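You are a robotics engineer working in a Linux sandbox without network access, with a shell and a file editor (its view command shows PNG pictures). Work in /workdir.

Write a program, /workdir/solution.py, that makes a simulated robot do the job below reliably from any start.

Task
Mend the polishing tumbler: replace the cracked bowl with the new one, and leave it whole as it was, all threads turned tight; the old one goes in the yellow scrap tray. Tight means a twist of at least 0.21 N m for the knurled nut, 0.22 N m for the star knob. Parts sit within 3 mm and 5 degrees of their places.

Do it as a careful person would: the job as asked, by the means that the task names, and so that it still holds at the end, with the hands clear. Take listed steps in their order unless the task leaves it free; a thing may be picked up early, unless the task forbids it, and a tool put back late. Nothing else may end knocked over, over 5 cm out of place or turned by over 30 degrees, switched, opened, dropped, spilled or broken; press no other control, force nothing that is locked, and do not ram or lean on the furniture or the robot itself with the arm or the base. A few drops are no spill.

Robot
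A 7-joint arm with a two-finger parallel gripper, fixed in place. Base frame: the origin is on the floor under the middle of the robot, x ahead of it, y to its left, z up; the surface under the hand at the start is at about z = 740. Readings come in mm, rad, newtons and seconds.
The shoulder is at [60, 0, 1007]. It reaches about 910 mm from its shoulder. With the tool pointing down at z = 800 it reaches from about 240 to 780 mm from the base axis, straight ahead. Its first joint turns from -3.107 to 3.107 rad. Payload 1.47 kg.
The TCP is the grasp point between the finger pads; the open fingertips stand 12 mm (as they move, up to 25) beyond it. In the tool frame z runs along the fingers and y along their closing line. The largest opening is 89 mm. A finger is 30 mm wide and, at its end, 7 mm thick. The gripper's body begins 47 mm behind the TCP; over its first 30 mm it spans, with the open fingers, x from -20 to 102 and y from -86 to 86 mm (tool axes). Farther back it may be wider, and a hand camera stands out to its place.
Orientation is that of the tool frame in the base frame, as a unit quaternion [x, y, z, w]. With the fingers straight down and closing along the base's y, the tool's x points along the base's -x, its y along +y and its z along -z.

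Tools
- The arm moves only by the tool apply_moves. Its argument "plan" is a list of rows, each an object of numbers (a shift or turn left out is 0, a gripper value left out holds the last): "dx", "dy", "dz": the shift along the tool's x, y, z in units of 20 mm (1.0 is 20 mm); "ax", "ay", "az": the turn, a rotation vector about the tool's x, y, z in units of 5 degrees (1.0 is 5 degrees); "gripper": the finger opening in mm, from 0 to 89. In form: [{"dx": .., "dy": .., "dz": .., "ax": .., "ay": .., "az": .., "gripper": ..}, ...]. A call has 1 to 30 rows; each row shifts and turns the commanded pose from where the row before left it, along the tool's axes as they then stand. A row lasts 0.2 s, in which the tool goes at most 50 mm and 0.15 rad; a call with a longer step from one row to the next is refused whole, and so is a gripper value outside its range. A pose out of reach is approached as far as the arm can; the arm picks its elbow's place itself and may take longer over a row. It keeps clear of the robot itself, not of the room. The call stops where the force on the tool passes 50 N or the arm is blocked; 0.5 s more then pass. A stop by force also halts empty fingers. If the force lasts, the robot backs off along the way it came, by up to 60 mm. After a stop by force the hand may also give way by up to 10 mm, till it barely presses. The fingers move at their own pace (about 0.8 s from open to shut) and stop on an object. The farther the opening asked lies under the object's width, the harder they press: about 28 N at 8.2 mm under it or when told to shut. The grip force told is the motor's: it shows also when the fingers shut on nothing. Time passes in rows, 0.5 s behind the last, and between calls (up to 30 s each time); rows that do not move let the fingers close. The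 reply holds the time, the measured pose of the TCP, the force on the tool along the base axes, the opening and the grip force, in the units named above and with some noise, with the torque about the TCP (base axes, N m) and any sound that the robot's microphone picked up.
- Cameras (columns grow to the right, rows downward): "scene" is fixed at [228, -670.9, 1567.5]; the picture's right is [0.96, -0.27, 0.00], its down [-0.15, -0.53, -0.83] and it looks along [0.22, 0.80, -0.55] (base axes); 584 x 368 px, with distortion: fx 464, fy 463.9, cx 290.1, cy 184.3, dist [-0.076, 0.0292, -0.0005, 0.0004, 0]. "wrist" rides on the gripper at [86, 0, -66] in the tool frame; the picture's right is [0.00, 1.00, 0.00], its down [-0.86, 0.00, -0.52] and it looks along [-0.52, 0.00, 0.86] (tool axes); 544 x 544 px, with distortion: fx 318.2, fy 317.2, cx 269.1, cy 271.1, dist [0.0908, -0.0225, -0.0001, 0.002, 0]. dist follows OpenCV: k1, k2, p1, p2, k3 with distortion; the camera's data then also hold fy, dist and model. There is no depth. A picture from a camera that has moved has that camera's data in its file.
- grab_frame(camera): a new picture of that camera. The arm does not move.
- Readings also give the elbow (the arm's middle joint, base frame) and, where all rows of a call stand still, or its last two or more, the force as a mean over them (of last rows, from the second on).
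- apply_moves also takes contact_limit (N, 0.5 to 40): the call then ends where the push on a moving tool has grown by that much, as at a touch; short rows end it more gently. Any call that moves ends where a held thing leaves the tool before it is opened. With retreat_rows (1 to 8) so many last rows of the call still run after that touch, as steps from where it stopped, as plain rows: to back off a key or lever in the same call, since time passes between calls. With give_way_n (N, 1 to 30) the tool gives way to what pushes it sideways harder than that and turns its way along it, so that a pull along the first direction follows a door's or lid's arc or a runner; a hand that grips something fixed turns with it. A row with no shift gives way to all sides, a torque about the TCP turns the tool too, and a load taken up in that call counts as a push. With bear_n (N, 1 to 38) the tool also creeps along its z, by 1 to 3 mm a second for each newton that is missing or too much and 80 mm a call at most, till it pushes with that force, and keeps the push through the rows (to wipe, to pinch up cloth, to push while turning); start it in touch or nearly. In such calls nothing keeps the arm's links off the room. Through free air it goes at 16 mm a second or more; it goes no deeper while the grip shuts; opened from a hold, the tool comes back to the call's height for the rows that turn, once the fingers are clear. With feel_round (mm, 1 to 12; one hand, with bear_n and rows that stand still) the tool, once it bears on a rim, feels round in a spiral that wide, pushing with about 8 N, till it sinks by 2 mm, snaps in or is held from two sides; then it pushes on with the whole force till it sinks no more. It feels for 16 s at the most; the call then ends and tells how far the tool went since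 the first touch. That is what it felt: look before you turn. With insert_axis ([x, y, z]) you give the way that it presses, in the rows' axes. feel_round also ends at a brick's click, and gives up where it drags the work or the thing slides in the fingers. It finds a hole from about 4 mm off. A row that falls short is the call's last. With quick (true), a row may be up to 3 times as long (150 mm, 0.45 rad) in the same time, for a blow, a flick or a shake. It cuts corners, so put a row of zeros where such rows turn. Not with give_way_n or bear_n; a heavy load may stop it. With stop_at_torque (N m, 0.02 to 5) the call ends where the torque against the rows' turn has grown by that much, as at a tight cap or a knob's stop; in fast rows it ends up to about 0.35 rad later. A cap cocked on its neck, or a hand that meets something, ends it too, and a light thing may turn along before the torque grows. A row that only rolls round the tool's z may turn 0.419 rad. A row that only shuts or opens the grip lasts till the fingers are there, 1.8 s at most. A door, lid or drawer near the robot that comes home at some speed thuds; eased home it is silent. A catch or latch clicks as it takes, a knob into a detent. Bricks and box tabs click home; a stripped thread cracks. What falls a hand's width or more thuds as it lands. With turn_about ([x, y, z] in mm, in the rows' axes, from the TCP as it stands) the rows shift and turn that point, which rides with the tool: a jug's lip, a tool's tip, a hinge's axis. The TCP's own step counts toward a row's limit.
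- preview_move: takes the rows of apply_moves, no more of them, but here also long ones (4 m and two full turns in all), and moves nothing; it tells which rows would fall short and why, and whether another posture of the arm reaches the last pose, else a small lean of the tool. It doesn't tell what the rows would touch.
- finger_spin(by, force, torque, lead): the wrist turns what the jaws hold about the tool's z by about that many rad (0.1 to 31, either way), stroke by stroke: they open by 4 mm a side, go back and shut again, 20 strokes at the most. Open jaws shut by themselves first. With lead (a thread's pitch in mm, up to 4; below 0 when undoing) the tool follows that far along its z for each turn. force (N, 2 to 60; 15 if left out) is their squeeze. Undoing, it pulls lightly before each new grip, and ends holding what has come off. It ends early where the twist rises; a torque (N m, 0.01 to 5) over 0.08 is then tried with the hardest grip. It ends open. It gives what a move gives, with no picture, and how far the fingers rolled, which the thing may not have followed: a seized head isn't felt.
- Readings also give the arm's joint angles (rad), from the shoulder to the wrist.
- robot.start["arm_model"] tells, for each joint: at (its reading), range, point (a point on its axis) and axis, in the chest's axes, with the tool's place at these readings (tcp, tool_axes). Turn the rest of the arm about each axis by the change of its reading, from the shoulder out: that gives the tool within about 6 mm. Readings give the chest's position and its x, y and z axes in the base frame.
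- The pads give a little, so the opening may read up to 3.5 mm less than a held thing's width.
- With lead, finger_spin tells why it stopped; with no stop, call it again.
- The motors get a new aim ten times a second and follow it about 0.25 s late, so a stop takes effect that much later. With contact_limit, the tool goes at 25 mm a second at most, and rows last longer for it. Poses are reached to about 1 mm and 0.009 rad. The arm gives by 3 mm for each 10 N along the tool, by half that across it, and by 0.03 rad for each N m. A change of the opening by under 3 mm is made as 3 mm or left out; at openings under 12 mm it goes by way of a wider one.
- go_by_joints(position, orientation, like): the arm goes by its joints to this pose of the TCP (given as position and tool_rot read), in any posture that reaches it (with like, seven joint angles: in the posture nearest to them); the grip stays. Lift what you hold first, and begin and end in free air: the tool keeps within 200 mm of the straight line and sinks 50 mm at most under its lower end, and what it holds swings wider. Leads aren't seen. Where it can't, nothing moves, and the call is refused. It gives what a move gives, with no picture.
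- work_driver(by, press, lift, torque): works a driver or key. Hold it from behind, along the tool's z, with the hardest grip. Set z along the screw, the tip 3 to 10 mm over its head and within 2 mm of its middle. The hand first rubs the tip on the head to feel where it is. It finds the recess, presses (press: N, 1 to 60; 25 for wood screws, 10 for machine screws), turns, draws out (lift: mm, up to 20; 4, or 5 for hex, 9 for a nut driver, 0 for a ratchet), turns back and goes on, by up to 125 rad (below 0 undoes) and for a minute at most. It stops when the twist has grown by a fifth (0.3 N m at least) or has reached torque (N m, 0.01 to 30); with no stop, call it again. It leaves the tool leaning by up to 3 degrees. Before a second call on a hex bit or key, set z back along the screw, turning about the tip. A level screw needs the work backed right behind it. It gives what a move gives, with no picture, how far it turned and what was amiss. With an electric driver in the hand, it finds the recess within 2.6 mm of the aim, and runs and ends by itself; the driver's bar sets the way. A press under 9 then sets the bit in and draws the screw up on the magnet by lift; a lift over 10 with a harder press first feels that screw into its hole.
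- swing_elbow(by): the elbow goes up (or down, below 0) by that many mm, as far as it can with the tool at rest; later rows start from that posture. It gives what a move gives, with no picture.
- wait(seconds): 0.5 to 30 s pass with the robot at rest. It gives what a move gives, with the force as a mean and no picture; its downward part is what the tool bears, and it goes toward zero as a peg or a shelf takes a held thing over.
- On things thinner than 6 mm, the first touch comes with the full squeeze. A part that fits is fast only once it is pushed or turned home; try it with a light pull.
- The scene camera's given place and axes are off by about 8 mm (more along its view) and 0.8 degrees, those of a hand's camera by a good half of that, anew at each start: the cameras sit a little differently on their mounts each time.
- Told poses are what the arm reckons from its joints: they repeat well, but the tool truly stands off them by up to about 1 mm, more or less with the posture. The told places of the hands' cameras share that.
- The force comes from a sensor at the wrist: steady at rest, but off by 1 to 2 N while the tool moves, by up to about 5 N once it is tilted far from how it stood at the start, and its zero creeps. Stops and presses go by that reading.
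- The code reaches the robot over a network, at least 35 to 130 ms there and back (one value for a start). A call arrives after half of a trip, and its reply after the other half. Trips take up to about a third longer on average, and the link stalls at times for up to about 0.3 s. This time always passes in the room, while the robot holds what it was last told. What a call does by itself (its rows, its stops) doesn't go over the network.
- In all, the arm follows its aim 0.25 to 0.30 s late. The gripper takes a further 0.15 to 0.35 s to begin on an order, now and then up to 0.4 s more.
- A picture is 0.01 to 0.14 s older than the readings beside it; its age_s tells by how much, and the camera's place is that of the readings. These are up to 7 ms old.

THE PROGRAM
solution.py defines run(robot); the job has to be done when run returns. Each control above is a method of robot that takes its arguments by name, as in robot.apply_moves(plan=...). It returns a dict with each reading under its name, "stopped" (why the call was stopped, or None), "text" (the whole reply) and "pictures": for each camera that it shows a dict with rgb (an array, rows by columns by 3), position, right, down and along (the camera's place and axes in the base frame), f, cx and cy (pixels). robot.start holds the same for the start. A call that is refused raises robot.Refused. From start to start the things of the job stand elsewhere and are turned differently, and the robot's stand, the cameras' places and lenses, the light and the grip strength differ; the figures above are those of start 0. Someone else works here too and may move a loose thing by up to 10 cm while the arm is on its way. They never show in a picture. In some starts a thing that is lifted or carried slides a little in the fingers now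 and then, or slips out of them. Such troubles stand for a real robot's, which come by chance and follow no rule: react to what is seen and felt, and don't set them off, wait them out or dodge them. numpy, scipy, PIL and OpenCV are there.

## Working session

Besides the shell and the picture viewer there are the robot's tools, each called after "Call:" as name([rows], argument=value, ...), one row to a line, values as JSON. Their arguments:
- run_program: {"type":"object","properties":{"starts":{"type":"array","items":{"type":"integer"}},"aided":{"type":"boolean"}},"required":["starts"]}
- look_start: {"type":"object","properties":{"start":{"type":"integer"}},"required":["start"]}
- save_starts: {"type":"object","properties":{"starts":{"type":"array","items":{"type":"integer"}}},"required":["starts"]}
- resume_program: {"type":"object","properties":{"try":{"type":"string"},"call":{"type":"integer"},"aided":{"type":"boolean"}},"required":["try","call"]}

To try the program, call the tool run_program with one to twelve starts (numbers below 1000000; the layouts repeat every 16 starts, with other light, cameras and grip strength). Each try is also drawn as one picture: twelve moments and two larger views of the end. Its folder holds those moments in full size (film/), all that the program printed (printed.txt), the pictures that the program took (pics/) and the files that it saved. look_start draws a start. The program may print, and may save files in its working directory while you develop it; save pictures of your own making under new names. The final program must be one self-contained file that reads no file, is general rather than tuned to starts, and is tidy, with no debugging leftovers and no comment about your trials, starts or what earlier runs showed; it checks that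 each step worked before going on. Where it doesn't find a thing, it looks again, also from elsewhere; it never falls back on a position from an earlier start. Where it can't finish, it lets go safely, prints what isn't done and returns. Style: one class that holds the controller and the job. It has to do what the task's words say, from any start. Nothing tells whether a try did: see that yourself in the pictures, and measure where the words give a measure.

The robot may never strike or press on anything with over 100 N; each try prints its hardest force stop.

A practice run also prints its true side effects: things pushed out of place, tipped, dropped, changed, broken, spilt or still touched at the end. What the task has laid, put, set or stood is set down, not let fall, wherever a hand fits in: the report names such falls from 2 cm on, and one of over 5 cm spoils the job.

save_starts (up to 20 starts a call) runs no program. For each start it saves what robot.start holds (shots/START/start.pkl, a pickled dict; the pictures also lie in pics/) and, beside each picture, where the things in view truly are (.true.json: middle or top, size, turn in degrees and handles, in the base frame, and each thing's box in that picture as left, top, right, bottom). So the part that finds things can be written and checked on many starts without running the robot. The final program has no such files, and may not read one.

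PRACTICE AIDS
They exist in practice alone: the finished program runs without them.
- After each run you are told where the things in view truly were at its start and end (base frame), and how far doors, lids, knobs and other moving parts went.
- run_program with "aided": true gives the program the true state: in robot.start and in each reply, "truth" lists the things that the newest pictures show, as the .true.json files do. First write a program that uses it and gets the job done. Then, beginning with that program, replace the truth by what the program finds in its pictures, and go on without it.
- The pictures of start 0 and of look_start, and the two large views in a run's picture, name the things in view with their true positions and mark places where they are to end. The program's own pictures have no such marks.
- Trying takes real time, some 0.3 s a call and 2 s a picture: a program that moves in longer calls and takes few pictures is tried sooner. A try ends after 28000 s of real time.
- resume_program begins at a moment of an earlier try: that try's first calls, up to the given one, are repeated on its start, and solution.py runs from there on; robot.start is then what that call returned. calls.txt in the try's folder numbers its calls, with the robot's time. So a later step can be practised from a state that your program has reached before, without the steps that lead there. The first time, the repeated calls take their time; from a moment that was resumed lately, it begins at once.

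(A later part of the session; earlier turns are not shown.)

```bash
cd /workdir; sed -n 330,660p dev/core.py
```

```text
        """Viewing rays through the strongest edge near a level circle, all the way round."""
        step = self.pixel_size(view, centre) / 3
        radii = radius + np.arange(-int(slack / step) - 7, int(slack / step) + 8) * step
        spokes = self.yaw(np.linspace(0, 2 * np.pi, count, endpoint=False))[..., 0]
        colours = self.sample(view, view.rgb, centre + radii[None, :, None] * spokes[:, None])
        edge = np.linalg.norm(ndimage.gaussian_filter1d(colours, 2.0, axis=1, order=1), axis=2)
        seen = np.isfinite(edge).all(1)
        peak = np.nan_to_num(edge[:, 6:-6]).argmax(1) + 6
        before, top, after = (edge[np.arange(count), peak + k] for k in (-1, 0, 1))
        good = seen & (top > before) & (top > after) & (top > 0.5)
        if not good.any():
            return np.zeros((0, 3))
        found = radii[peak] + step / 2 * (before - after) / np.minimum(before - 2 * top + after, -1e-9)
        pixels = self.project(view, (centre + found[:, None] * spokes)[good])
        flat = cv2.undistortPoints(pixels[:, None].astype(float), view.lens, view.dist)[:, 0]
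        return np.column_stack([flat, np.ones(len(flat))])

    def refine(self, view, foot, circles):
        """Fits concentric level circles, each (radius, height), to the edges near them."""
        slack = 2.0 * self.pixel_size(view, foot)
        edges = [(radius, self.meet(view, self.outline(view, foot + rise * UP, radius, slack), foot[2] + rise))
                 for radius, rise in circles]
        if sum(len(points) for _, points in edges) < 10:
            return foot

        def misfit(centre):
            return np.concatenate([np.linalg.norm(points - centre, axis=1) - radius for radius, points in edges])
        return np.append(least_squares(misfit, foot[:2], loss='cauchy', f_scale=slack / 4).x, foot[2])

    def circle(self, view, centre, radius, reach):
        """The best level circle of that radius near a place, and its score."""
        step = max(0.6 * self.pixel_size(view, centre), radius / 80)
        grid = self.grid(centre, radius + reach + 3 * step, step)
        score = self.ring_score(self.plane(view, grid, centre[2]), radius / step)
        score[np.linalg.norm(grid - centre[:2], axis=2) > reach] = -1
        best = np.unravel_index(score.argmax(), score.shape)
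        return self.refine(view, np.append(grid[best], centre[2]), [(radius, 0)]), score[best]

    def spot(self, view, part, foot, reach):
        """Looks for a level part within reach of a place: its foot and a score, or None."""
        big = part.rim[0] > 40
        step = max(0.7 * self.pixel_size(view, foot), part.rim[0] / 60, reach / 400)
        grid = self.grid(foot, part.rim[0] + reach + 4 * step, step)
        colours = self.plane(view, grid, foot[2] + part.face[2])
        span = part.face[0] / step, part.face[1] / step
        seen = self.ring_mean(np.isfinite(colours[..., 0]), *span)
        face = self.ring_mean(self.matches(colours, part.tint, part.shade), *span) / np.maximum(seen, 0.5)
        circles = [part.bore] if part.key == 'knob' else [part.rim] if big else [part.rim, part.bore]
        if part.bowl:
            circles.append((part.rim[0] - part.width, part.height))
        rings = np.mean([self.ring_score(self.plane(view, grid, foot[2] + rise), radius / step)
                         for radius, rise in circles], 0)
        score = np.where((np.linalg.norm(grid - foot[:2], axis=2) <= reach) & (face > 0.5), rings * face, 0)
        best = np.unravel_index(score.argmax(), score.shape)
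        if score[best] < (0.2 if big else 0.3):
            return None
        return SimpleNamespace(foot=self.refine(view, np.append(grid[best], foot[2]), circles), score=score[best])

    def spot_best(self, views, part, foot, reach):
        finds = [find for find in (self.spot(view, part, foot, reach) for view in views) if find]
        return max(finds, key=lambda find: find.score).foot if finds else None

    def boxes(self, view, kind, grid):
        """Rectangles of a colour on a grid, each with how far its size is from the right one."""
        step = grid[1, 0, 0] - grid[0, 0, 0]
        mask = self.matches(self.plane(view, grid, kind['z']), kind['tint'], kind['shade'])
        passes = int(round(6 / step))
        labels, count = ndimage.label(ndimage.binary_opening(
            ndimage.binary_closing(mask, iterations=passes), iterations=passes))
        for label in range(1, count + 1):
            corners = cv2.boxPoints(cv2.minAreaRect(grid[labels == label].astype(np.float32))).astype(float)
            short, long = sorted((corners[1] - corners[0], corners[2] - corners[1]), key=np.linalg.norm)
            error = np.abs(np.linalg.norm([long, short], axis=1) + step - kind['size']).sum()
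            if error < 25:
                yield SimpleNamespace(centre=corners.mean(0), along=long / np.linalg.norm(long),
                                      size=kind['size'], error=error)

    def find_box(self, views, kind):
        """The tray or the rest, as the view from most nearly above shows it, or None."""
        finds = [(box.error + 0.1 * np.linalg.norm(box.centre - view.place[:2]), box, view)
                 for view in views for box in self.boxes(view, kind, self.cells)]
        if not finds:
            return None
        _, box, view = min(finds, key=lambda find: find[0])
        return next(self.boxes(view, kind, self.grid(box.centre, 160, 1.0)), box)

    # ----------------------------------------------------------------------- map

    def disc(self, centre, radius):
        return np.linalg.norm(self.cells - centre[:2], axis=2) < radius

    def box(self, box, margin=0.0):
        local = (self.cells - box.centre) @ np.array([box.along, [-box.along[1], box.along[0]]]).T
        return (np.abs(local) < np.array(box.size) / 2 + margin).all(2)

    def hidden_by(self, view, centre, radius, top):
        """The bench cells that an upright cylinder hides from a view."""
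        place = self.camera(view)[0]
        sight = (place[:2] - self.cells) * (top - BENCH) / (place[2] - BENCH)
        share = np.clip(np.sum((centre[:2] - self.cells) * sight, 2) / (np.sum(sight * sight, 2) + 1e-9), 0, 1)
        return np.linalg.norm(self.cells + share[..., None] * sight - centre[:2], axis=2) < radius

    def map_bench(self, views):
        """Marks where the bench is bare (or bears a known thing), and the air in front of it."""
        standing = [(self.axis, 78, STUD_TOP - 45), (self.axis, 22, STUD_TOP + 5)] + [
            (part.at, part.rim[0], part.at[2] + part.height)
            for part in self.parts.values() if not part.on_stud and part is not self.held]
        known = np.any([self.disc(centre, radius + 10) for centre, radius, _ in standing]
                       + [self.box(box, 10) for box in (self.tray, self.rest) if box], 0)
        beside = (self.distances(known) < 20) & ~known
        votes = np.zeros(known.shape)
        for view in views:
            colours = self.plane(view, self.cells, BENCH)
            pixels = self.project(view, np.dstack([self.cells, np.full(known.shape, BENCH)])) / len(view.rgb)
            past_fingers = pixels[..., 1] < np.where(np.abs(pixels[..., 0] - 0.5) < 0.16, 0.85, 0.57)
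            seen = ndimage.binary_erosion(np.isfinite(colours[..., 0]), iterations=6) & past_fingers & ~known
            for centre, radius, top in standing:
                seen &= ~self.hidden_by(view, centre, radius + 8, top)
            level, red, blue = self.tones(ndimage.gaussian_filter(colours, (0.7, 0.7, 0)))
            even = (np.hypot(*np.gradient(level)) < 0.03) & (-0.5 < level) & (level < 0.3)
            plain = seen & (np.hypot(red, blue) < 0.06) & (even | beside & (-0.6 < level) & (level < 0))
            labels = ndimage.label(ndimage.binary_opening(plain))[0]
            touching = np.bincount(labels[beside], minlength=labels.max() + 1) > 15
            votes += np.where(touching[labels] & (labels > 0), 1, -1) * seen
        self.bare = ndimage.binary_closing((votes > 0) | known, iterations=2)
        sector = np.round(np.degrees(self.bearing(self.cells)) * 2).astype(int) + 360
        distance = np.linalg.norm(self.cells - SHOULDER[:2], axis=2)
        nearest = np.full(721, np.inf)
        np.minimum.at(nearest, sector[self.bare], distance[self.bare])
        self.outside = ~self.bare & (distance < ndimage.maximum_filter1d(nearest, 3)[sector])

    def heights(self, but):
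        """Heights of all that stands on the bench but one part; strange things count as slopes."""
        strange = ~self.bare & ~self.outside
        top = np.where(strange, LEVELS[0] + 1.8 * CELL * ndimage.distance_transform_edt(strange), BENCH)
        things = [(self.box(self.tray), LEVELS[0]), (self.disc(self.axis, 76), LEVELS[3]),
                  (self.disc(self.axis, 6), LEVELS[4])]
        for part in self.parts.values():
            place = part.booked if part.on_stud else part.at
            if place is not None and part is not but:
                things.append((self.disc(place, part.rim[0] + 1), LEVELS[1 if part.bowl else 0]))
        for mask, level in things:
            top[mask] = np.maximum(top[mask], level)
        return top

    def distances(self, mask):
        return CELL * cv2.distanceTransform((~mask).astype(np.uint8), cv2.DIST_L2, cv2.DIST_MASK_PRECISE)

    def read(self, field, points):
        index = np.clip(np.rint((points[..., :2] - SHOULDER[:2]) / CELL).astype(int) + MAP_HALF, 0, 2 * MAP_HALF)
        return field[index[..., 0], index[..., 1]]

    def hand_room(self, fields, point, roll, tilt, opening):
        """Least distance of hand, camera and forearm from things, for each TCP position."""
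        half = opening / 2
        shape = np.array([(x, side * y, z) for side in (-1, 1) for x, y, z in (
            (-15, half + 7, 24), (15, half + 7, 24), (0, half + 7, 24), (-15, half, 24), (15, half, 24),
            (-18, half + 28, -12), (18, half + 28, -12), (-25, half + 45, -47), (25, half + 45, -47),
            (60, 30, -47), (105, 25, -47), (-40, 30, -80))])
        hand = point[:, None] + shape @ self.attitude(point, roll, tilt).transpose(0, 2, 1)
        wrist = self.wrist(point, roll, tilt)
        flange = point - WRIST_BACK * self.attitude(point, roll, tilt)[..., 2]
        arm = np.stack([(point + flange) / 2, flange, wrist]
                       + [wrist + share * (SHOULDER + 150 * UP - wrist) for share in (0.1, 0.2)], 1)

        def room(points):
            return np.min([np.hypot(self.read(field, points), np.maximum(points[..., 2] - level, 0))
                           for level, field in zip(LEVELS, fields)], axis=(0, 2))
        return np.minimum(room(hand), room(arm) - 50)

    def choose(self, part, feet, offsets, tilts, merit=0.0, rolls=np.linspace(-2.1, 2.1, 29)):
        """The place, among some, and the hand's stance that leave the most room for a part there."""
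        top = self.heights(part)
        fields = [self.distances(top >= level) for level in LEVELS]
        feet, best = np.atleast_2d(feet), None
        for tilt in tilts:
            for offset in offsets:
                for roll in rolls:
                    point = self.tcp_for(feet, offset, roll)
                    high = point + UP * (170 if part.key == 'lid' else 20)
                    reach = np.minimum(self.spare_reach(point, roll, tilt), self.spare_reach(high, roll, tilt))
                    room = self.hand_room(fields, point, roll, tilt, self.opening(part))
                    score = np.where((reach > 0) & (room > 1), merit + np.minimum(room, 20)
                                     + 0.3 * np.minimum(reach, 10) - 45 * tilt - abs(roll), -np.inf)
                    k = score.argmax()
                    if np.isfinite(score[k]) and (best is None or score[k] > best.score):
                        best = SimpleNamespace(score=score[k], foot=feet[k].copy(), point=point[k],
                                               roll=roll, tilt=tilt, offset=offset)
        return best

    def choose_berth(self, part, offset, tilts):
        """Where to lay a part aside: a washer on the rest if it can be, else on the bare bench."""
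        taken = self.heights(part) > BENCH
        if self.rest and part.height < 10:
            feet = np.array([[*(self.rest.centre + slot * self.rest.along), REST_TOP] for slot in REST_SLOTS])
            feet = feet[self.read(self.distances(taken), feet) > part.rim[0] + 6]
            berth = len(feet) and self.choose(part, feet, [offset], tilts)
            if berth:
                return berth
        if self.rest:
            taken |= self.box(self.rest)
        room = np.minimum(self.distances(taken) - part.rim[0], self.distances(self.outside) - min(part.rim[0] + 15, 45))
        away = np.linalg.norm(self.cells - self.axis, axis=2)
        merit = 1.5 * np.minimum(room, 22) + 0.1 * np.minimum(self.distances(self.outside), 90) - 0.02 * away
        usable = (room > 3) & (np.linalg.norm(self.cells - SHOULDER[:2], axis=2) < 760)
        sparse = np.s_[::2, ::2] if part.key == 'lid' else np.s_[::4, ::4]
        places, merit = self.cells[sparse][usable[sparse]], merit[sparse][usable[sparse]]
        berth = len(places) and self.choose(part, np.column_stack([places, np.full(len(places), BENCH)]),
                                            [offset], tilts, merit, np.linspace(-2.1, 2.1, 15))
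        if not berth:
            raise RuntimeError(f'there is no room for the {part.name}')
        return berth

    # -------------------------------------------------------------------- survey

    def overview(self, bearings):
        views = []
        self.grip(89)
        for angle in np.radians(bearings):
            self.travel(np.append(SHOULDER[:2] + 490 * self.yaw(angle)[:2, 0], BENCH + 490), 0.0, 0.45)
            views.append(self.look())
        return views

    def survey(self):
        """Finds tumbler, tray, rest and new bowl, calibrates the camera and maps the bench."""
        lid, new = self.parts['lid'], self.parts['new']
        self.send(self.rows_up(np.clip(BENCH + 400 - self.point[2], 0, 150)), contact_limit=15)
        self.anchor(np.append(SHOULDER[:2] + 490 * self.yaw(np.radians(64))[:2, 0], BENCH + 490),
                    0.0, 0.45, like=[1.0, 0.1, 0.0, 1.2, 0.0, 1.6, 0.0])
        views = []
        for bearings in ((64, 38, 12), (-15, -45), (50, 85)):
            views += self.overview(bearings)
            upper = np.concatenate([view.log[:len(view.log) // 2:4, ::4].reshape(-1, 3) for view in views])
            grey = upper[np.ptp(upper, axis=1) < 0.2]
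            self.bench_colour = np.median(grey[grey.mean(1) > np.percentile(grey.mean(1), 50)], axis=0)
            self.tray = self.find_box(views, TRAY)
            if not self.tray:
                continue
            border = self.box(self.tray, 45) & ~self.box(self.tray, 25)
            self.bench_colour = np.nanmedian([self.plane(view, self.cells, BENCH)[border] for view in views], (0, 1))
            tumbler = self.spot_best(views, lid, np.append(self.tray.centre, lid.seat), 500)
            new.at = self.spot_best(views, new, np.append(self.tray.centre, BENCH), 700)
            if tumbler is not None and new.at is not None:
                break
        else:
            raise RuntimeError('the tumbler, the new bowl and the tray were not all found')
        self.axis = tumbler[:2]
        self.calibrate()
        self.tray, self.rest = self.find_box(views, TRAY) or self.tray, self.find_box(views, REST)
        closer = self.spot_best(views, new, new.at, 40)
        new.at = new.at if closer is None else closer
        self.map_bench(views)

    def calibrate(self):
        """Fits the camera's mount and the stud's axis to the lid's rim, seen from all round."""
        lid, knob = self.parts['lid'], self.parts['knob']
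        radius, height = lid.rim[0], lid.seat + lid.rim[1]
        views, rims = [], []
        for inward, rise, roll in ((70, 60, 0.0), (0, 9, -2.2), (0, 9, -0.75), (0, 9, 0.75), (40, -5, 1.5), (0, 9, 2.2)):
            place = self.axis - inward * self.yaw(self.bearing(self.axis))[:2, 0]
            self.travel(np.append(place, CRUISE + rise), roll)
            view = self.look()
            centre, score = max((self.circle(view, np.append(self.axis, height + error), radius, 35)
                                 for error in range(-16, 17, 4)), key=lambda found: found[1])
            if score > 0.45:
                views.append(view)
                rims.append(self.outline(view, centre, radius, 2.5, 90))
        if len(views) < 5:
            raise LookupError('the tumbler is not where it was')

        def misfit(x):
            mount = np.append(x[:3], x[3:6] / 100)
            return np.concatenate([x[:6] * np.repeat([0.01, 0.05], 3)] + [
                np.linalg.norm(self.meet(view, rays, height, mount) - x[6:], axis=1) - radius
                for view, rays in zip(views, rims)])
        fit = least_squares(misfit, np.append(np.zeros(6), self.axis), loss='soft_l1', f_scale=0.5)
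        fit = least_squares(misfit, fit.x, loss='cauchy', f_scale=0.2)
        if np.median(np.abs(fit.fun)) > 0.4:
            raise LookupError('the views of the tumbler disagree')
        self.mount, self.axis = np.append(fit.x[:3], fit.x[3:6] / 100), fit.x[6:]
        top = knob.seat + knob.height + self.fingertip(20)
        self.move([dict(gripper=20.0)] + self.rows_to([*self.axis, top + 18], ROLL_LIMIT, 0.0))
        if not self.feel(top - 15):
            raise LookupError('the knob was not felt')
        self.datum += self.point[2] - top + 0.3
        self.point[2] = top - 0.3
        self.move(self.rows_up(CRUISE - top))

    # ------------------------------------------------------------------ handling

    @staticmethod
    def opening(part):
        return part.width + (27 if part.bowl else 18 if part.key == 'lid' else 12)

    def offsets(self, part, lowest=BENCH):
        """The ways to hold a part: its foot from the TCP, along the hand's level axes."""
        hold = max(part.hold, lowest - part.seat)
        return [np.array([0.0, aside, -hold]) for aside in ((RIM_GRIP, -RIM_GRIP) if part.bowl else (0.0,))]

    def hand_to_bench(self):
        """The measured TCP and the hand's level axes."""
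        point, frame = self.pose()
        return point, self.yaw(np.arctan2(frame[0, 1], -frame[1, 1]))

    def follow_stud(self, view):
        """Keeps the axis up to date from the stud's tip."""
        tip, score = self.circle(view, np.append(self.axis, STUD_TOP), 2.0, 2.5)
        if score > 0.5:
            self.axis = tip[:2]
        return score > 0.5

    def find_tumbler(self, view):
        """Checks by the lid's or bowl's rim that the tumbler stands where it did."""
        top = next((part for part in map(self.parts.get, ('lid', 'old', 'new')) if part.on_stud), None)
        if top is None:
            return True
        found = self.spot(view, top, np.append(self.axis, top.seat), 120)
        if found and np.linalg.norm(found.foot[:2] - self.axis) < 3:
            return True
        if found:
            self.axis = found.foot[:2]
        return False

    def over_stud(self, roll, z=CRUISE):
        """Brings the hand over the stud, and gives the view from there."""
        for attempt in range(4):
            self.travel(np.append(self.axis, z if attempt != 1 else z + 80), roll)
            view = self.look()
            if self.find_tumbler(view) and attempt != 1:
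                self.follow_stud(view)
                return view
```

```bash
cd /workdir; sed -n 660,1000p dev/core.py; cat dev/harness.py; cat dev/build.sh; cat dev/replay.py
```

```text
                return view
        raise RuntimeError('the tumbler was lost from sight')

    def close_on(self, part, offset):
        self.grip(part.shut)
        if not self.holds(part):
            self.grip(self.opening(part))
            raise LookupError(f'the {part.name} was missed')
        self.held, part.offset = part, offset

    def let_go(self, part):
        self.held = None
        self.grip(self.opening(part))

    def unscrew(self, part):
        """Turns the held nut or knob, stroke by stroke, till a light pull finds it free."""
        self.held = None
        rows = self.rows_roll(-0.4, 0.1) + self.rows_roll(0.4 - 2 * ROLL_LIMIT)
        for _ in range(16):
            self.move(rows + self.rows_up(4.2) + [{}])
            if not self.holds(part):
                raise LookupError(f'the {part.name} was missed')
            if self.reading['ft_force'][2] > self.idle_force - 2.0:
                self.held, back = part, self.point[2]
                if not self.feel(back + 8, 5.0):
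                    return
                self.held = None
                self.move(self.rows_up(back - self.point[2]))
            rows = (self.rows_up(STROKE_RISE - 4.2) + [dict(gripper=self.opening(part))]
                    + self.rows_roll(2 * ROLL_LIMIT) + [dict(gripper=0.0)] + self.rows_roll(-2 * ROLL_LIMIT))
        raise RuntimeError(f'the {part.name} does not come off')

    def take_off(self, part):
        """Takes the topmost part off the stud."""
        self.grip(self.opening(part))
        roll, tilt = ROLL_LIMIT if part.thread else 0.0, 0.0
        offset = self.offsets(part, STUD_TOP - PALM_BACK)[0]
        if part.bowl:
            roll = np.pi / 2
        if part.key == 'lid':
            tilt = self.choose_berth(part, offset, (0.0, 0.09, 0.17)).tilt
        self.over_stud(roll)
        point = self.tcp_for(np.append(self.axis, part.seat), offset, roll)
        self.move(self.rows_to([*point[:2], CRUISE - 12], roll, tilt))
        self.idle_force = self.reading['ft_force'][2]
        if self.feel(point[2], 4.0) and self.point[2] > point[2] + 1.5:
            raise LookupError(f'the hand was stopped on its way to the {part.name}')
        self.close_on(part, offset)
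        if part.thread:
            self.unscrew(part)
        if self.feel(STUD_TOP - offset[2] + 8, 8.0):
            raise RuntimeError(f'the {part.name} is stuck on the stud')
        part.on_stud, part.booked = False, None

    def search(self, part):
        """Looks for a loose part, first from over its last place, then over the whole bench."""
        self.grip(89)
        self.travel(self.within_reach([*part.at[:2], CRUISE + 40], 0.0, 0.2), 0.0, 0.2)
        foot = self.spot_best([self.look()], part, part.at, 150)
        if foot is None:
            middle = np.degrees(self.bearing(self.axis))
            foot = self.spot_best(self.overview((middle + 22, middle, middle - 22)), part, part.at, 600)
        if foot is None:
            raise RuntimeError(f'the {part.name} cannot be found')
        part.at = foot

    def pick_up(self, part):
        """Takes a loose part from the bench or the rest."""
        tilts = np.radians((0, 10, 20, 28, 35, 42)) if part.rim[0] > 40 else np.radians((0, 10, 20))
        for _ in range(5):
            grasp = self.choose(part, part.at, self.offsets(part), tilts)
            if not grasp:
                raise RuntimeError(f'the {part.name} is out of reach')
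            self.grip(self.opening(part))
            self.travel(grasp.point + UP * (80 if part.rim[0] > 40 else 45), grasp.roll, grasp.tilt)
            found = self.spot(self.look(), part, part.at, 30)
            if not found:
                self.search(part)
                continue
            moved, part.at = np.linalg.norm(found.foot - part.at), found.foot
            if moved < 6:
                break
        else:
            raise RuntimeError(f'the {part.name} cannot be made out')
        point = self.tcp_for(part.at, grasp.offset, grasp.roll)
        self.move(self.rows_to(point + 34 * UP, grasp.roll, grasp.tilt))
        stopped = self.send(self.rows_to(point, grasp.roll, grasp.tilt), contact_limit=4.0)
        if stopped and self.point[2] > point[2] + 2:
            raise LookupError(f'the hand was stopped on its way to the {part.name}')
        self.close_on(part, grasp.offset)
        self.move(self.rows_up(15))

    def weigh_up(self, part, view):
        """Measures how the part lies in the fingers."""
        point, axes = self.hand_to_bench()
        foot = point + axes @ part.offset
        if part.rim[0] > 40:
            bore, score = self.circle(view, foot + part.bore[1] * UP, part.bore[0], 10)
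            found = bore - part.bore[1] * UP if score > 0.4 else None
        else:
            found = self.spot_best([view], part, foot, 10)
        if found is not None:
            part.offset = axes.T @ (found - point)
        return found is not None

    def set_down(self, part, berth):
        """Lowers the held part till it stands, and lets go."""
        clear = 75 if part.rim[0] > 40 else 50
        self.travel(berth.point + clear * UP, berth.roll, berth.tilt)
        self.weigh_up(part, self.look())
        point = self.tcp_for(berth.foot, part.offset, berth.roll)
        self.move(self.rows_to(point + (clear - 10) * UP, berth.roll, berth.tilt))
        rows = self.rows_to(point + 12 * UP, berth.roll, berth.tilt)
        early = self.send(rows, contact_limit=4.0)
        self.check_hold()
        if early or not self.feel(point[2] - 10):
            self.move(self.rows_up(30))
            return False
        part.at = berth.foot
        self.let_go(part)
        self.move(self.rows_to(self.point + 45 * UP, berth.roll, berth.tilt))
        return True

    def lay_aside(self, part):
        for _ in range(3):
            berth = self.choose_berth(part, part.offset, [self.stance()[1]])
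            if self.set_down(part, berth):
                return
            self.bare &= ~self.disc(berth.foot, part.rim[0])
        raise RuntimeError(f'the {part.name} could not be laid aside')

    def scrap(self, part):
        for _ in range(3):
            berth = self.choose(part, np.append(self.tray.centre, TRAY_FLOOR), [part.offset], [self.stance()[1]])
            if berth and self.set_down(part, berth):
                return
        raise RuntimeError(f'the {part.name} could not be put in the tray')

    def put_on(self, part):
        """Threads the held part on the stud and lowers it to its seat, or to its thread."""
        tilt = self.stance()[1]
        roll = -ROLL_LIMIT if part.thread else 0.0
        if part.bowl:
            roll = np.sign(part.offset[1]) * (np.pi / 2 if tilt < 0.2 else 0.9)
        rest = max(part.seat + part.thread, STUD_TOP - PALM_BACK + part.offset[2])
        for attempt in range(5):
            above = np.append(self.axis, STUD_TOP + (12 if part.rim[0] > 40 else 25))
            self.travel(self.tcp_for(above, part.offset, roll), roll, tilt)
            view = self.look()
            if part.rim[0] < 40:
                if not self.find_tumbler(view):
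                    continue
                self.follow_stud(view)
            self.weigh_up(part, view)
            point = self.tcp_for(np.append(self.axis, STUD_TOP + 8), part.offset, roll)
            self.move(self.rows_to(point, roll, tilt))
            low = rest - part.offset[2]
            if self.feel(point[2] - 14.5, 5.0):
                self.send([{}] * 2, bear_n=6.0, feel_round=4.0)
                self.check_hold()
                self.take_aim()
            if self.point[2] < point[2] - 12:
                self.feel(low - (0.5 if rest > part.seat + part.thread else 4))
                if self.point[2] < low + 3:
                    break
            self.feel(point[2], 12.0)
        else:
            raise RuntimeError(f'the {part.name} does not go on the stud')
        part.on_stud = True
        self.let_go(part)
        if part.thread:
            self.screw_tight(part)
        self.move(self.rows_up(max(CRUISE - self.point[2], 0)))
        self.anchor(self.point, self.stance()[0], tilt)

    def screw_tight(self, part):
        height = part.seat + part.thread + part.hold
        self.move(self.rows_to([*self.axis, height], -ROLL_LIMIT, 0.0))
        rows = [dict(gripper=0.0)] + self.rows_up(-1.2)
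        for stroke in range(1, 16):
            self.move(rows)
            if self.send(self.rows_roll(2 * ROLL_LIMIT), stop_at_torque=0.08):
                break
            height = max(height - STROKE_RISE, part.seat + part.hold)
            rows = ([dict(gripper=self.opening(part))] + self.rows_roll(-2 * ROLL_LIMIT)
                    + self.rows_up(height - self.point[2]) + [dict(gripper=0.0)] + self.rows_up(-STROKE_RISE))
        else:
            raise RuntimeError(f'the {part.name} does not tighten')
        for _ in range(3):
            self.reading = self.robot.finger_spin(by=3.0, force=25.0, torque=TIGHT, lead=PITCH)
            self.take_aim()
            if 'torque' in (self.reading['stopped'] or ''):
                return
        raise RuntimeError(f'the {part.name} does not tighten')

    # ----------------------------------------------------------------------- job

    def transfer(self, part, deliver):
        """Fetches a part and delivers it, anew if it is missed or lost on the way."""
        for _ in range(6):
            try:
                if part.on_stud:
                    self.take_off(part)
                else:
                    self.pick_up(part)
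                deliver(part)
                return
            except LookupError as trouble:
                print(f'{trouble}; looking for it again')
        raise RuntimeError(f'the {part.name} could not be moved')

    def get_ready(self):
        for _ in range(3):
            try:
                self.survey()
                break
            except LookupError as trouble:
                print(f'{trouble}; looking again')
        else:
            raise RuntimeError('the tumbler could not be located')
        lid = self.parts['lid']
        lid.booked = self.choose_berth(lid, self.offsets(lid)[0], (0.0, 0.09, 0.17)).foot

    def give_up(self):
        """Sets down what is held, where that can be done, and clears the hand."""
        try:
            if self.held:
                part, self.held = self.held, None
                self.feel(BENCH + 20)
                self.let_go(part)
            self.feel(CRUISE + 50, 8.0)
        except (LookupError, RuntimeError, self.robot.Refused) as trouble:
            print(f'The hand is not clear: {trouble}')

    def mend(self):
        stack = [self.parts[key] for key in STACK]
        steps = ([(f'take off the {part.name}', part, self.lay_aside) for part in stack]
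                 + [('scrap the cracked bowl', self.parts['old'], self.scrap)]
                 + [(f'fit the {part.name}', part, self.put_on) for part in [self.parts['new']] + stack[::-1]])
        try:
            self.get_ready()
            while steps:
                self.transfer(*steps[0][1:])
                steps.pop(0)
            self.move(self.rows_to(self.point + 60 * UP, *self.stance()))
            print('The tumbler is mended.')
        except (LookupError, RuntimeError, self.robot.Refused) as trouble:
            print(f'Stopped: {trouble}. Not done: ' + ', '.join(step[0] for step in steps) + '.')
            self.give_up()


def run(robot):
    TumblerMender(robot).mend()


# ======================= development harness =======================
import pickle, traceback, time
class Spy:
    def __init__(s, robot, log):
        s._r, s._log, s.start, s.Refused, s.calls, s.truth = robot, log, robot.start, robot.Refused, [], {}
        s._see(robot.start)
    def _see(s, r):
        for t in r.get('truth') or []: s.truth[t['name']] = t
    def __getattr__(s, name):
        def call(**kw):
            try: r = getattr(s._r, name)(**kw)
            except s.Refused as e:
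                s._log(f'REFUSED {name} {e}'); s.calls.append((name, kw, str(e))); raise
            slim = dict(r)
            if r.get('pictures'): slim['pictures'] = {c: {k: v for k, v in p.items() if k != 'rgb'} for c, p in r['pictures'].items()}
            s.calls.append((name, kw, slim)); s._see(r)
            if name == 'grab_frame': s._log(f'  #{len(s.calls)} pic')
            else:
                skip = ('time_s','position','tool_rot','ft_','finger_gap','grip_force','joint angles','elbow','chest','joints allow','mean force','stops so far','stopped')
                extra = ' | '.join(x for x in r['text'].split('\n') if not x.startswith(skip))
                opt = {k: v for k, v in kw.items() if k not in ('plan', 'position', 'orientation', 'like')}
                s._log(f"  #{len(s.calls)} {name[:5]}{len(kw.get('plan', ''))} {opt or ''} t{r['time_s']} p{r['position']} F{r['ft_force']} Tz{r['ft_torque'][2]} g{r['finger_gap']} j7 {r['joint angles'][6]} {(r['stopped'] or '')[:60]} {extra[:200]}")
            return r
        return call
def fmt(x):
    if isinstance(x, np.ndarray): return str(np.round(x, 2).tolist()) if x.size < 10 else 'arr'
    if isinstance(x, SimpleNamespace):
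        return x.key if hasattr(x, 'key') else 'view' if hasattr(x, 'lens') else '{' + ' '.join(f'{k}={fmt(v)}' for k, v in vars(x).items()) + '}'
    if isinstance(x, (list, tuple)): return '(' + ','.join(map(fmt, x[:4])) + ')'
    if isinstance(x, (float, np.floating)): return f'{x:.2f}'
    return getattr(x, '__name__', None) or str(x)
def traced(robot, lines):
    spy = Spy(robot, lines.append)
    m = TumblerMender(spy)
    def wrap(name):
        f = getattr(m, name)
        def g(*a, **k):
            if name in ('transfer',): lines.append(f'== {name} {fmt(a)}')
            try: r = f(*a, **k)
            except Exception as e:
                if name in ('take_off', 'pick_up', 'put_on', 'lay_aside', 'scrap', 'survey'): lines.append(f'!! {name}: {e!r}')
                raise
            note = ''
            if name == 'weigh_up': note = 'offset ' + fmt(a[0].offset)
            if name in ('follow_stud', 'calibrate'): note = f'axis {fmt(m.axis)}' + (f' mount {fmt(m.mount*[1,1,1,100,100,100])} datum {m.datum:.2f}' if name == 'calibrate' else '')
            if name == 'feel': note = 'err ' + fmt(m.pose()[0] - m.point)
            if name not in ('take_off', 'pick_up', 'put_on', 'lay_aside', 'scrap', 'survey', 'transfer'):
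                lines.append(f' {name} {fmt(a[1:] if name in ("spot", "circle", "find_box") and False else a)[:70]} -> {fmt(r)} {note}')
            return r
        g.__name__ = name
        setattr(m, name, g)
    for name in ('transfer', 'take_off', 'pick_up', 'put_on', 'lay_aside', 'scrap', 'survey', 'spot', 'weigh_up', 'follow_stud', 'calibrate', 'choose', 'find_box', 'feel') + EXTRA_TRACE:
        if hasattr(m, name): wrap(name)
    return spy, m
EXTRA_TRACE = ()
def job(m): m.mend()
def run(robot):
    lines = []
    spy, m = traced(robot, lines)
    try: job(m)
    except Exception:
        lines.append(traceback.format_exc()); print(traceback.format_exc()[-500:])
    open('trace.txt', 'w').write('\n'.join(lines))
    start = {k: v for k, v in robot.start.items() if k != 'pictures'}
    pickle.dump(dict(start=start, calls=spy.calls), open('calls.pkl', 'wb'))
    print('t', m.reading['time_s'], 'calls', len(spy.calls))
#!/bin/sh
# build.sh [extra.py]: development build of solution.py
cd /workdir/dev; cat core.py harness.py $1 > ../solution.py; python3 -m py_compile ../solution.py
import pickle, cv2, sys, glob, numpy as np
class End(BaseException): pass
class Fake:
    class Refused(Exception): pass
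    def __init__(s,run,upto=None):
        s.dir=glob.glob(f'/workdir/runs/{run}')[0]; d=pickle.load(open(s.dir+'/calls.pkl','rb')); s.start=d['start']; s.calls=d['calls']; s.n=0; s.upto=upto
        s.pics=sorted(f for f in glob.glob(s.dir+'/pics/*_wrist.png') if not f.endswith('/000_wrist.png')); s.pics.sort(key=lambda f:int(f.split('/')[-1].split('_')[0]))
        idx=[i for i,c in enumerate(s.calls) if c[0]=='grab_frame' and c[1]['camera']=='wrist']; s.file=dict(zip(idx,s.pics[-len(idx):]))
    def reply(s,i):
        r=s.calls[i][2]
        if isinstance(r,str): raise s.Refused(r)
        if i in s.file: r=dict(r); r['pictures']={'wrist':dict(r['pictures']['wrist'],rgb=cv2.imread(s.file[i])[...,::-1])}
        return r
    def __getattr__(s,name):
        def call(**kw):
            if s.n>=len(s.calls) or s.calls[s.n][0]!=name or (s.upto and s.n>=s.upto): raise End(f'at {s.n}: {name}')
            s.n+=1; return s.reply(s.n-1)
        return call
def load(extra=''):
    g={}; exec(compile(open('/workdir/dev/core.py').read()+open('/workdir/dev/harness.py').read()+extra,'sol','exec'),g); return g
def replay(run,upto=None):
    g=load(); lines=[]; f=Fake(run,upto); spy,m=g['traced'](f,lines)
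    try: m.mend()
    except End as e: lines.append(str(e))
    return m,f,lines,g
def view(m,f,n):
    """the view of call number n (1-based)"""
    class R:
        def grab_frame(s,camera): return f.reply(n-1)
    old=m.robot; m.robot=R(); v=m.look(); m.robot=old; return v
```

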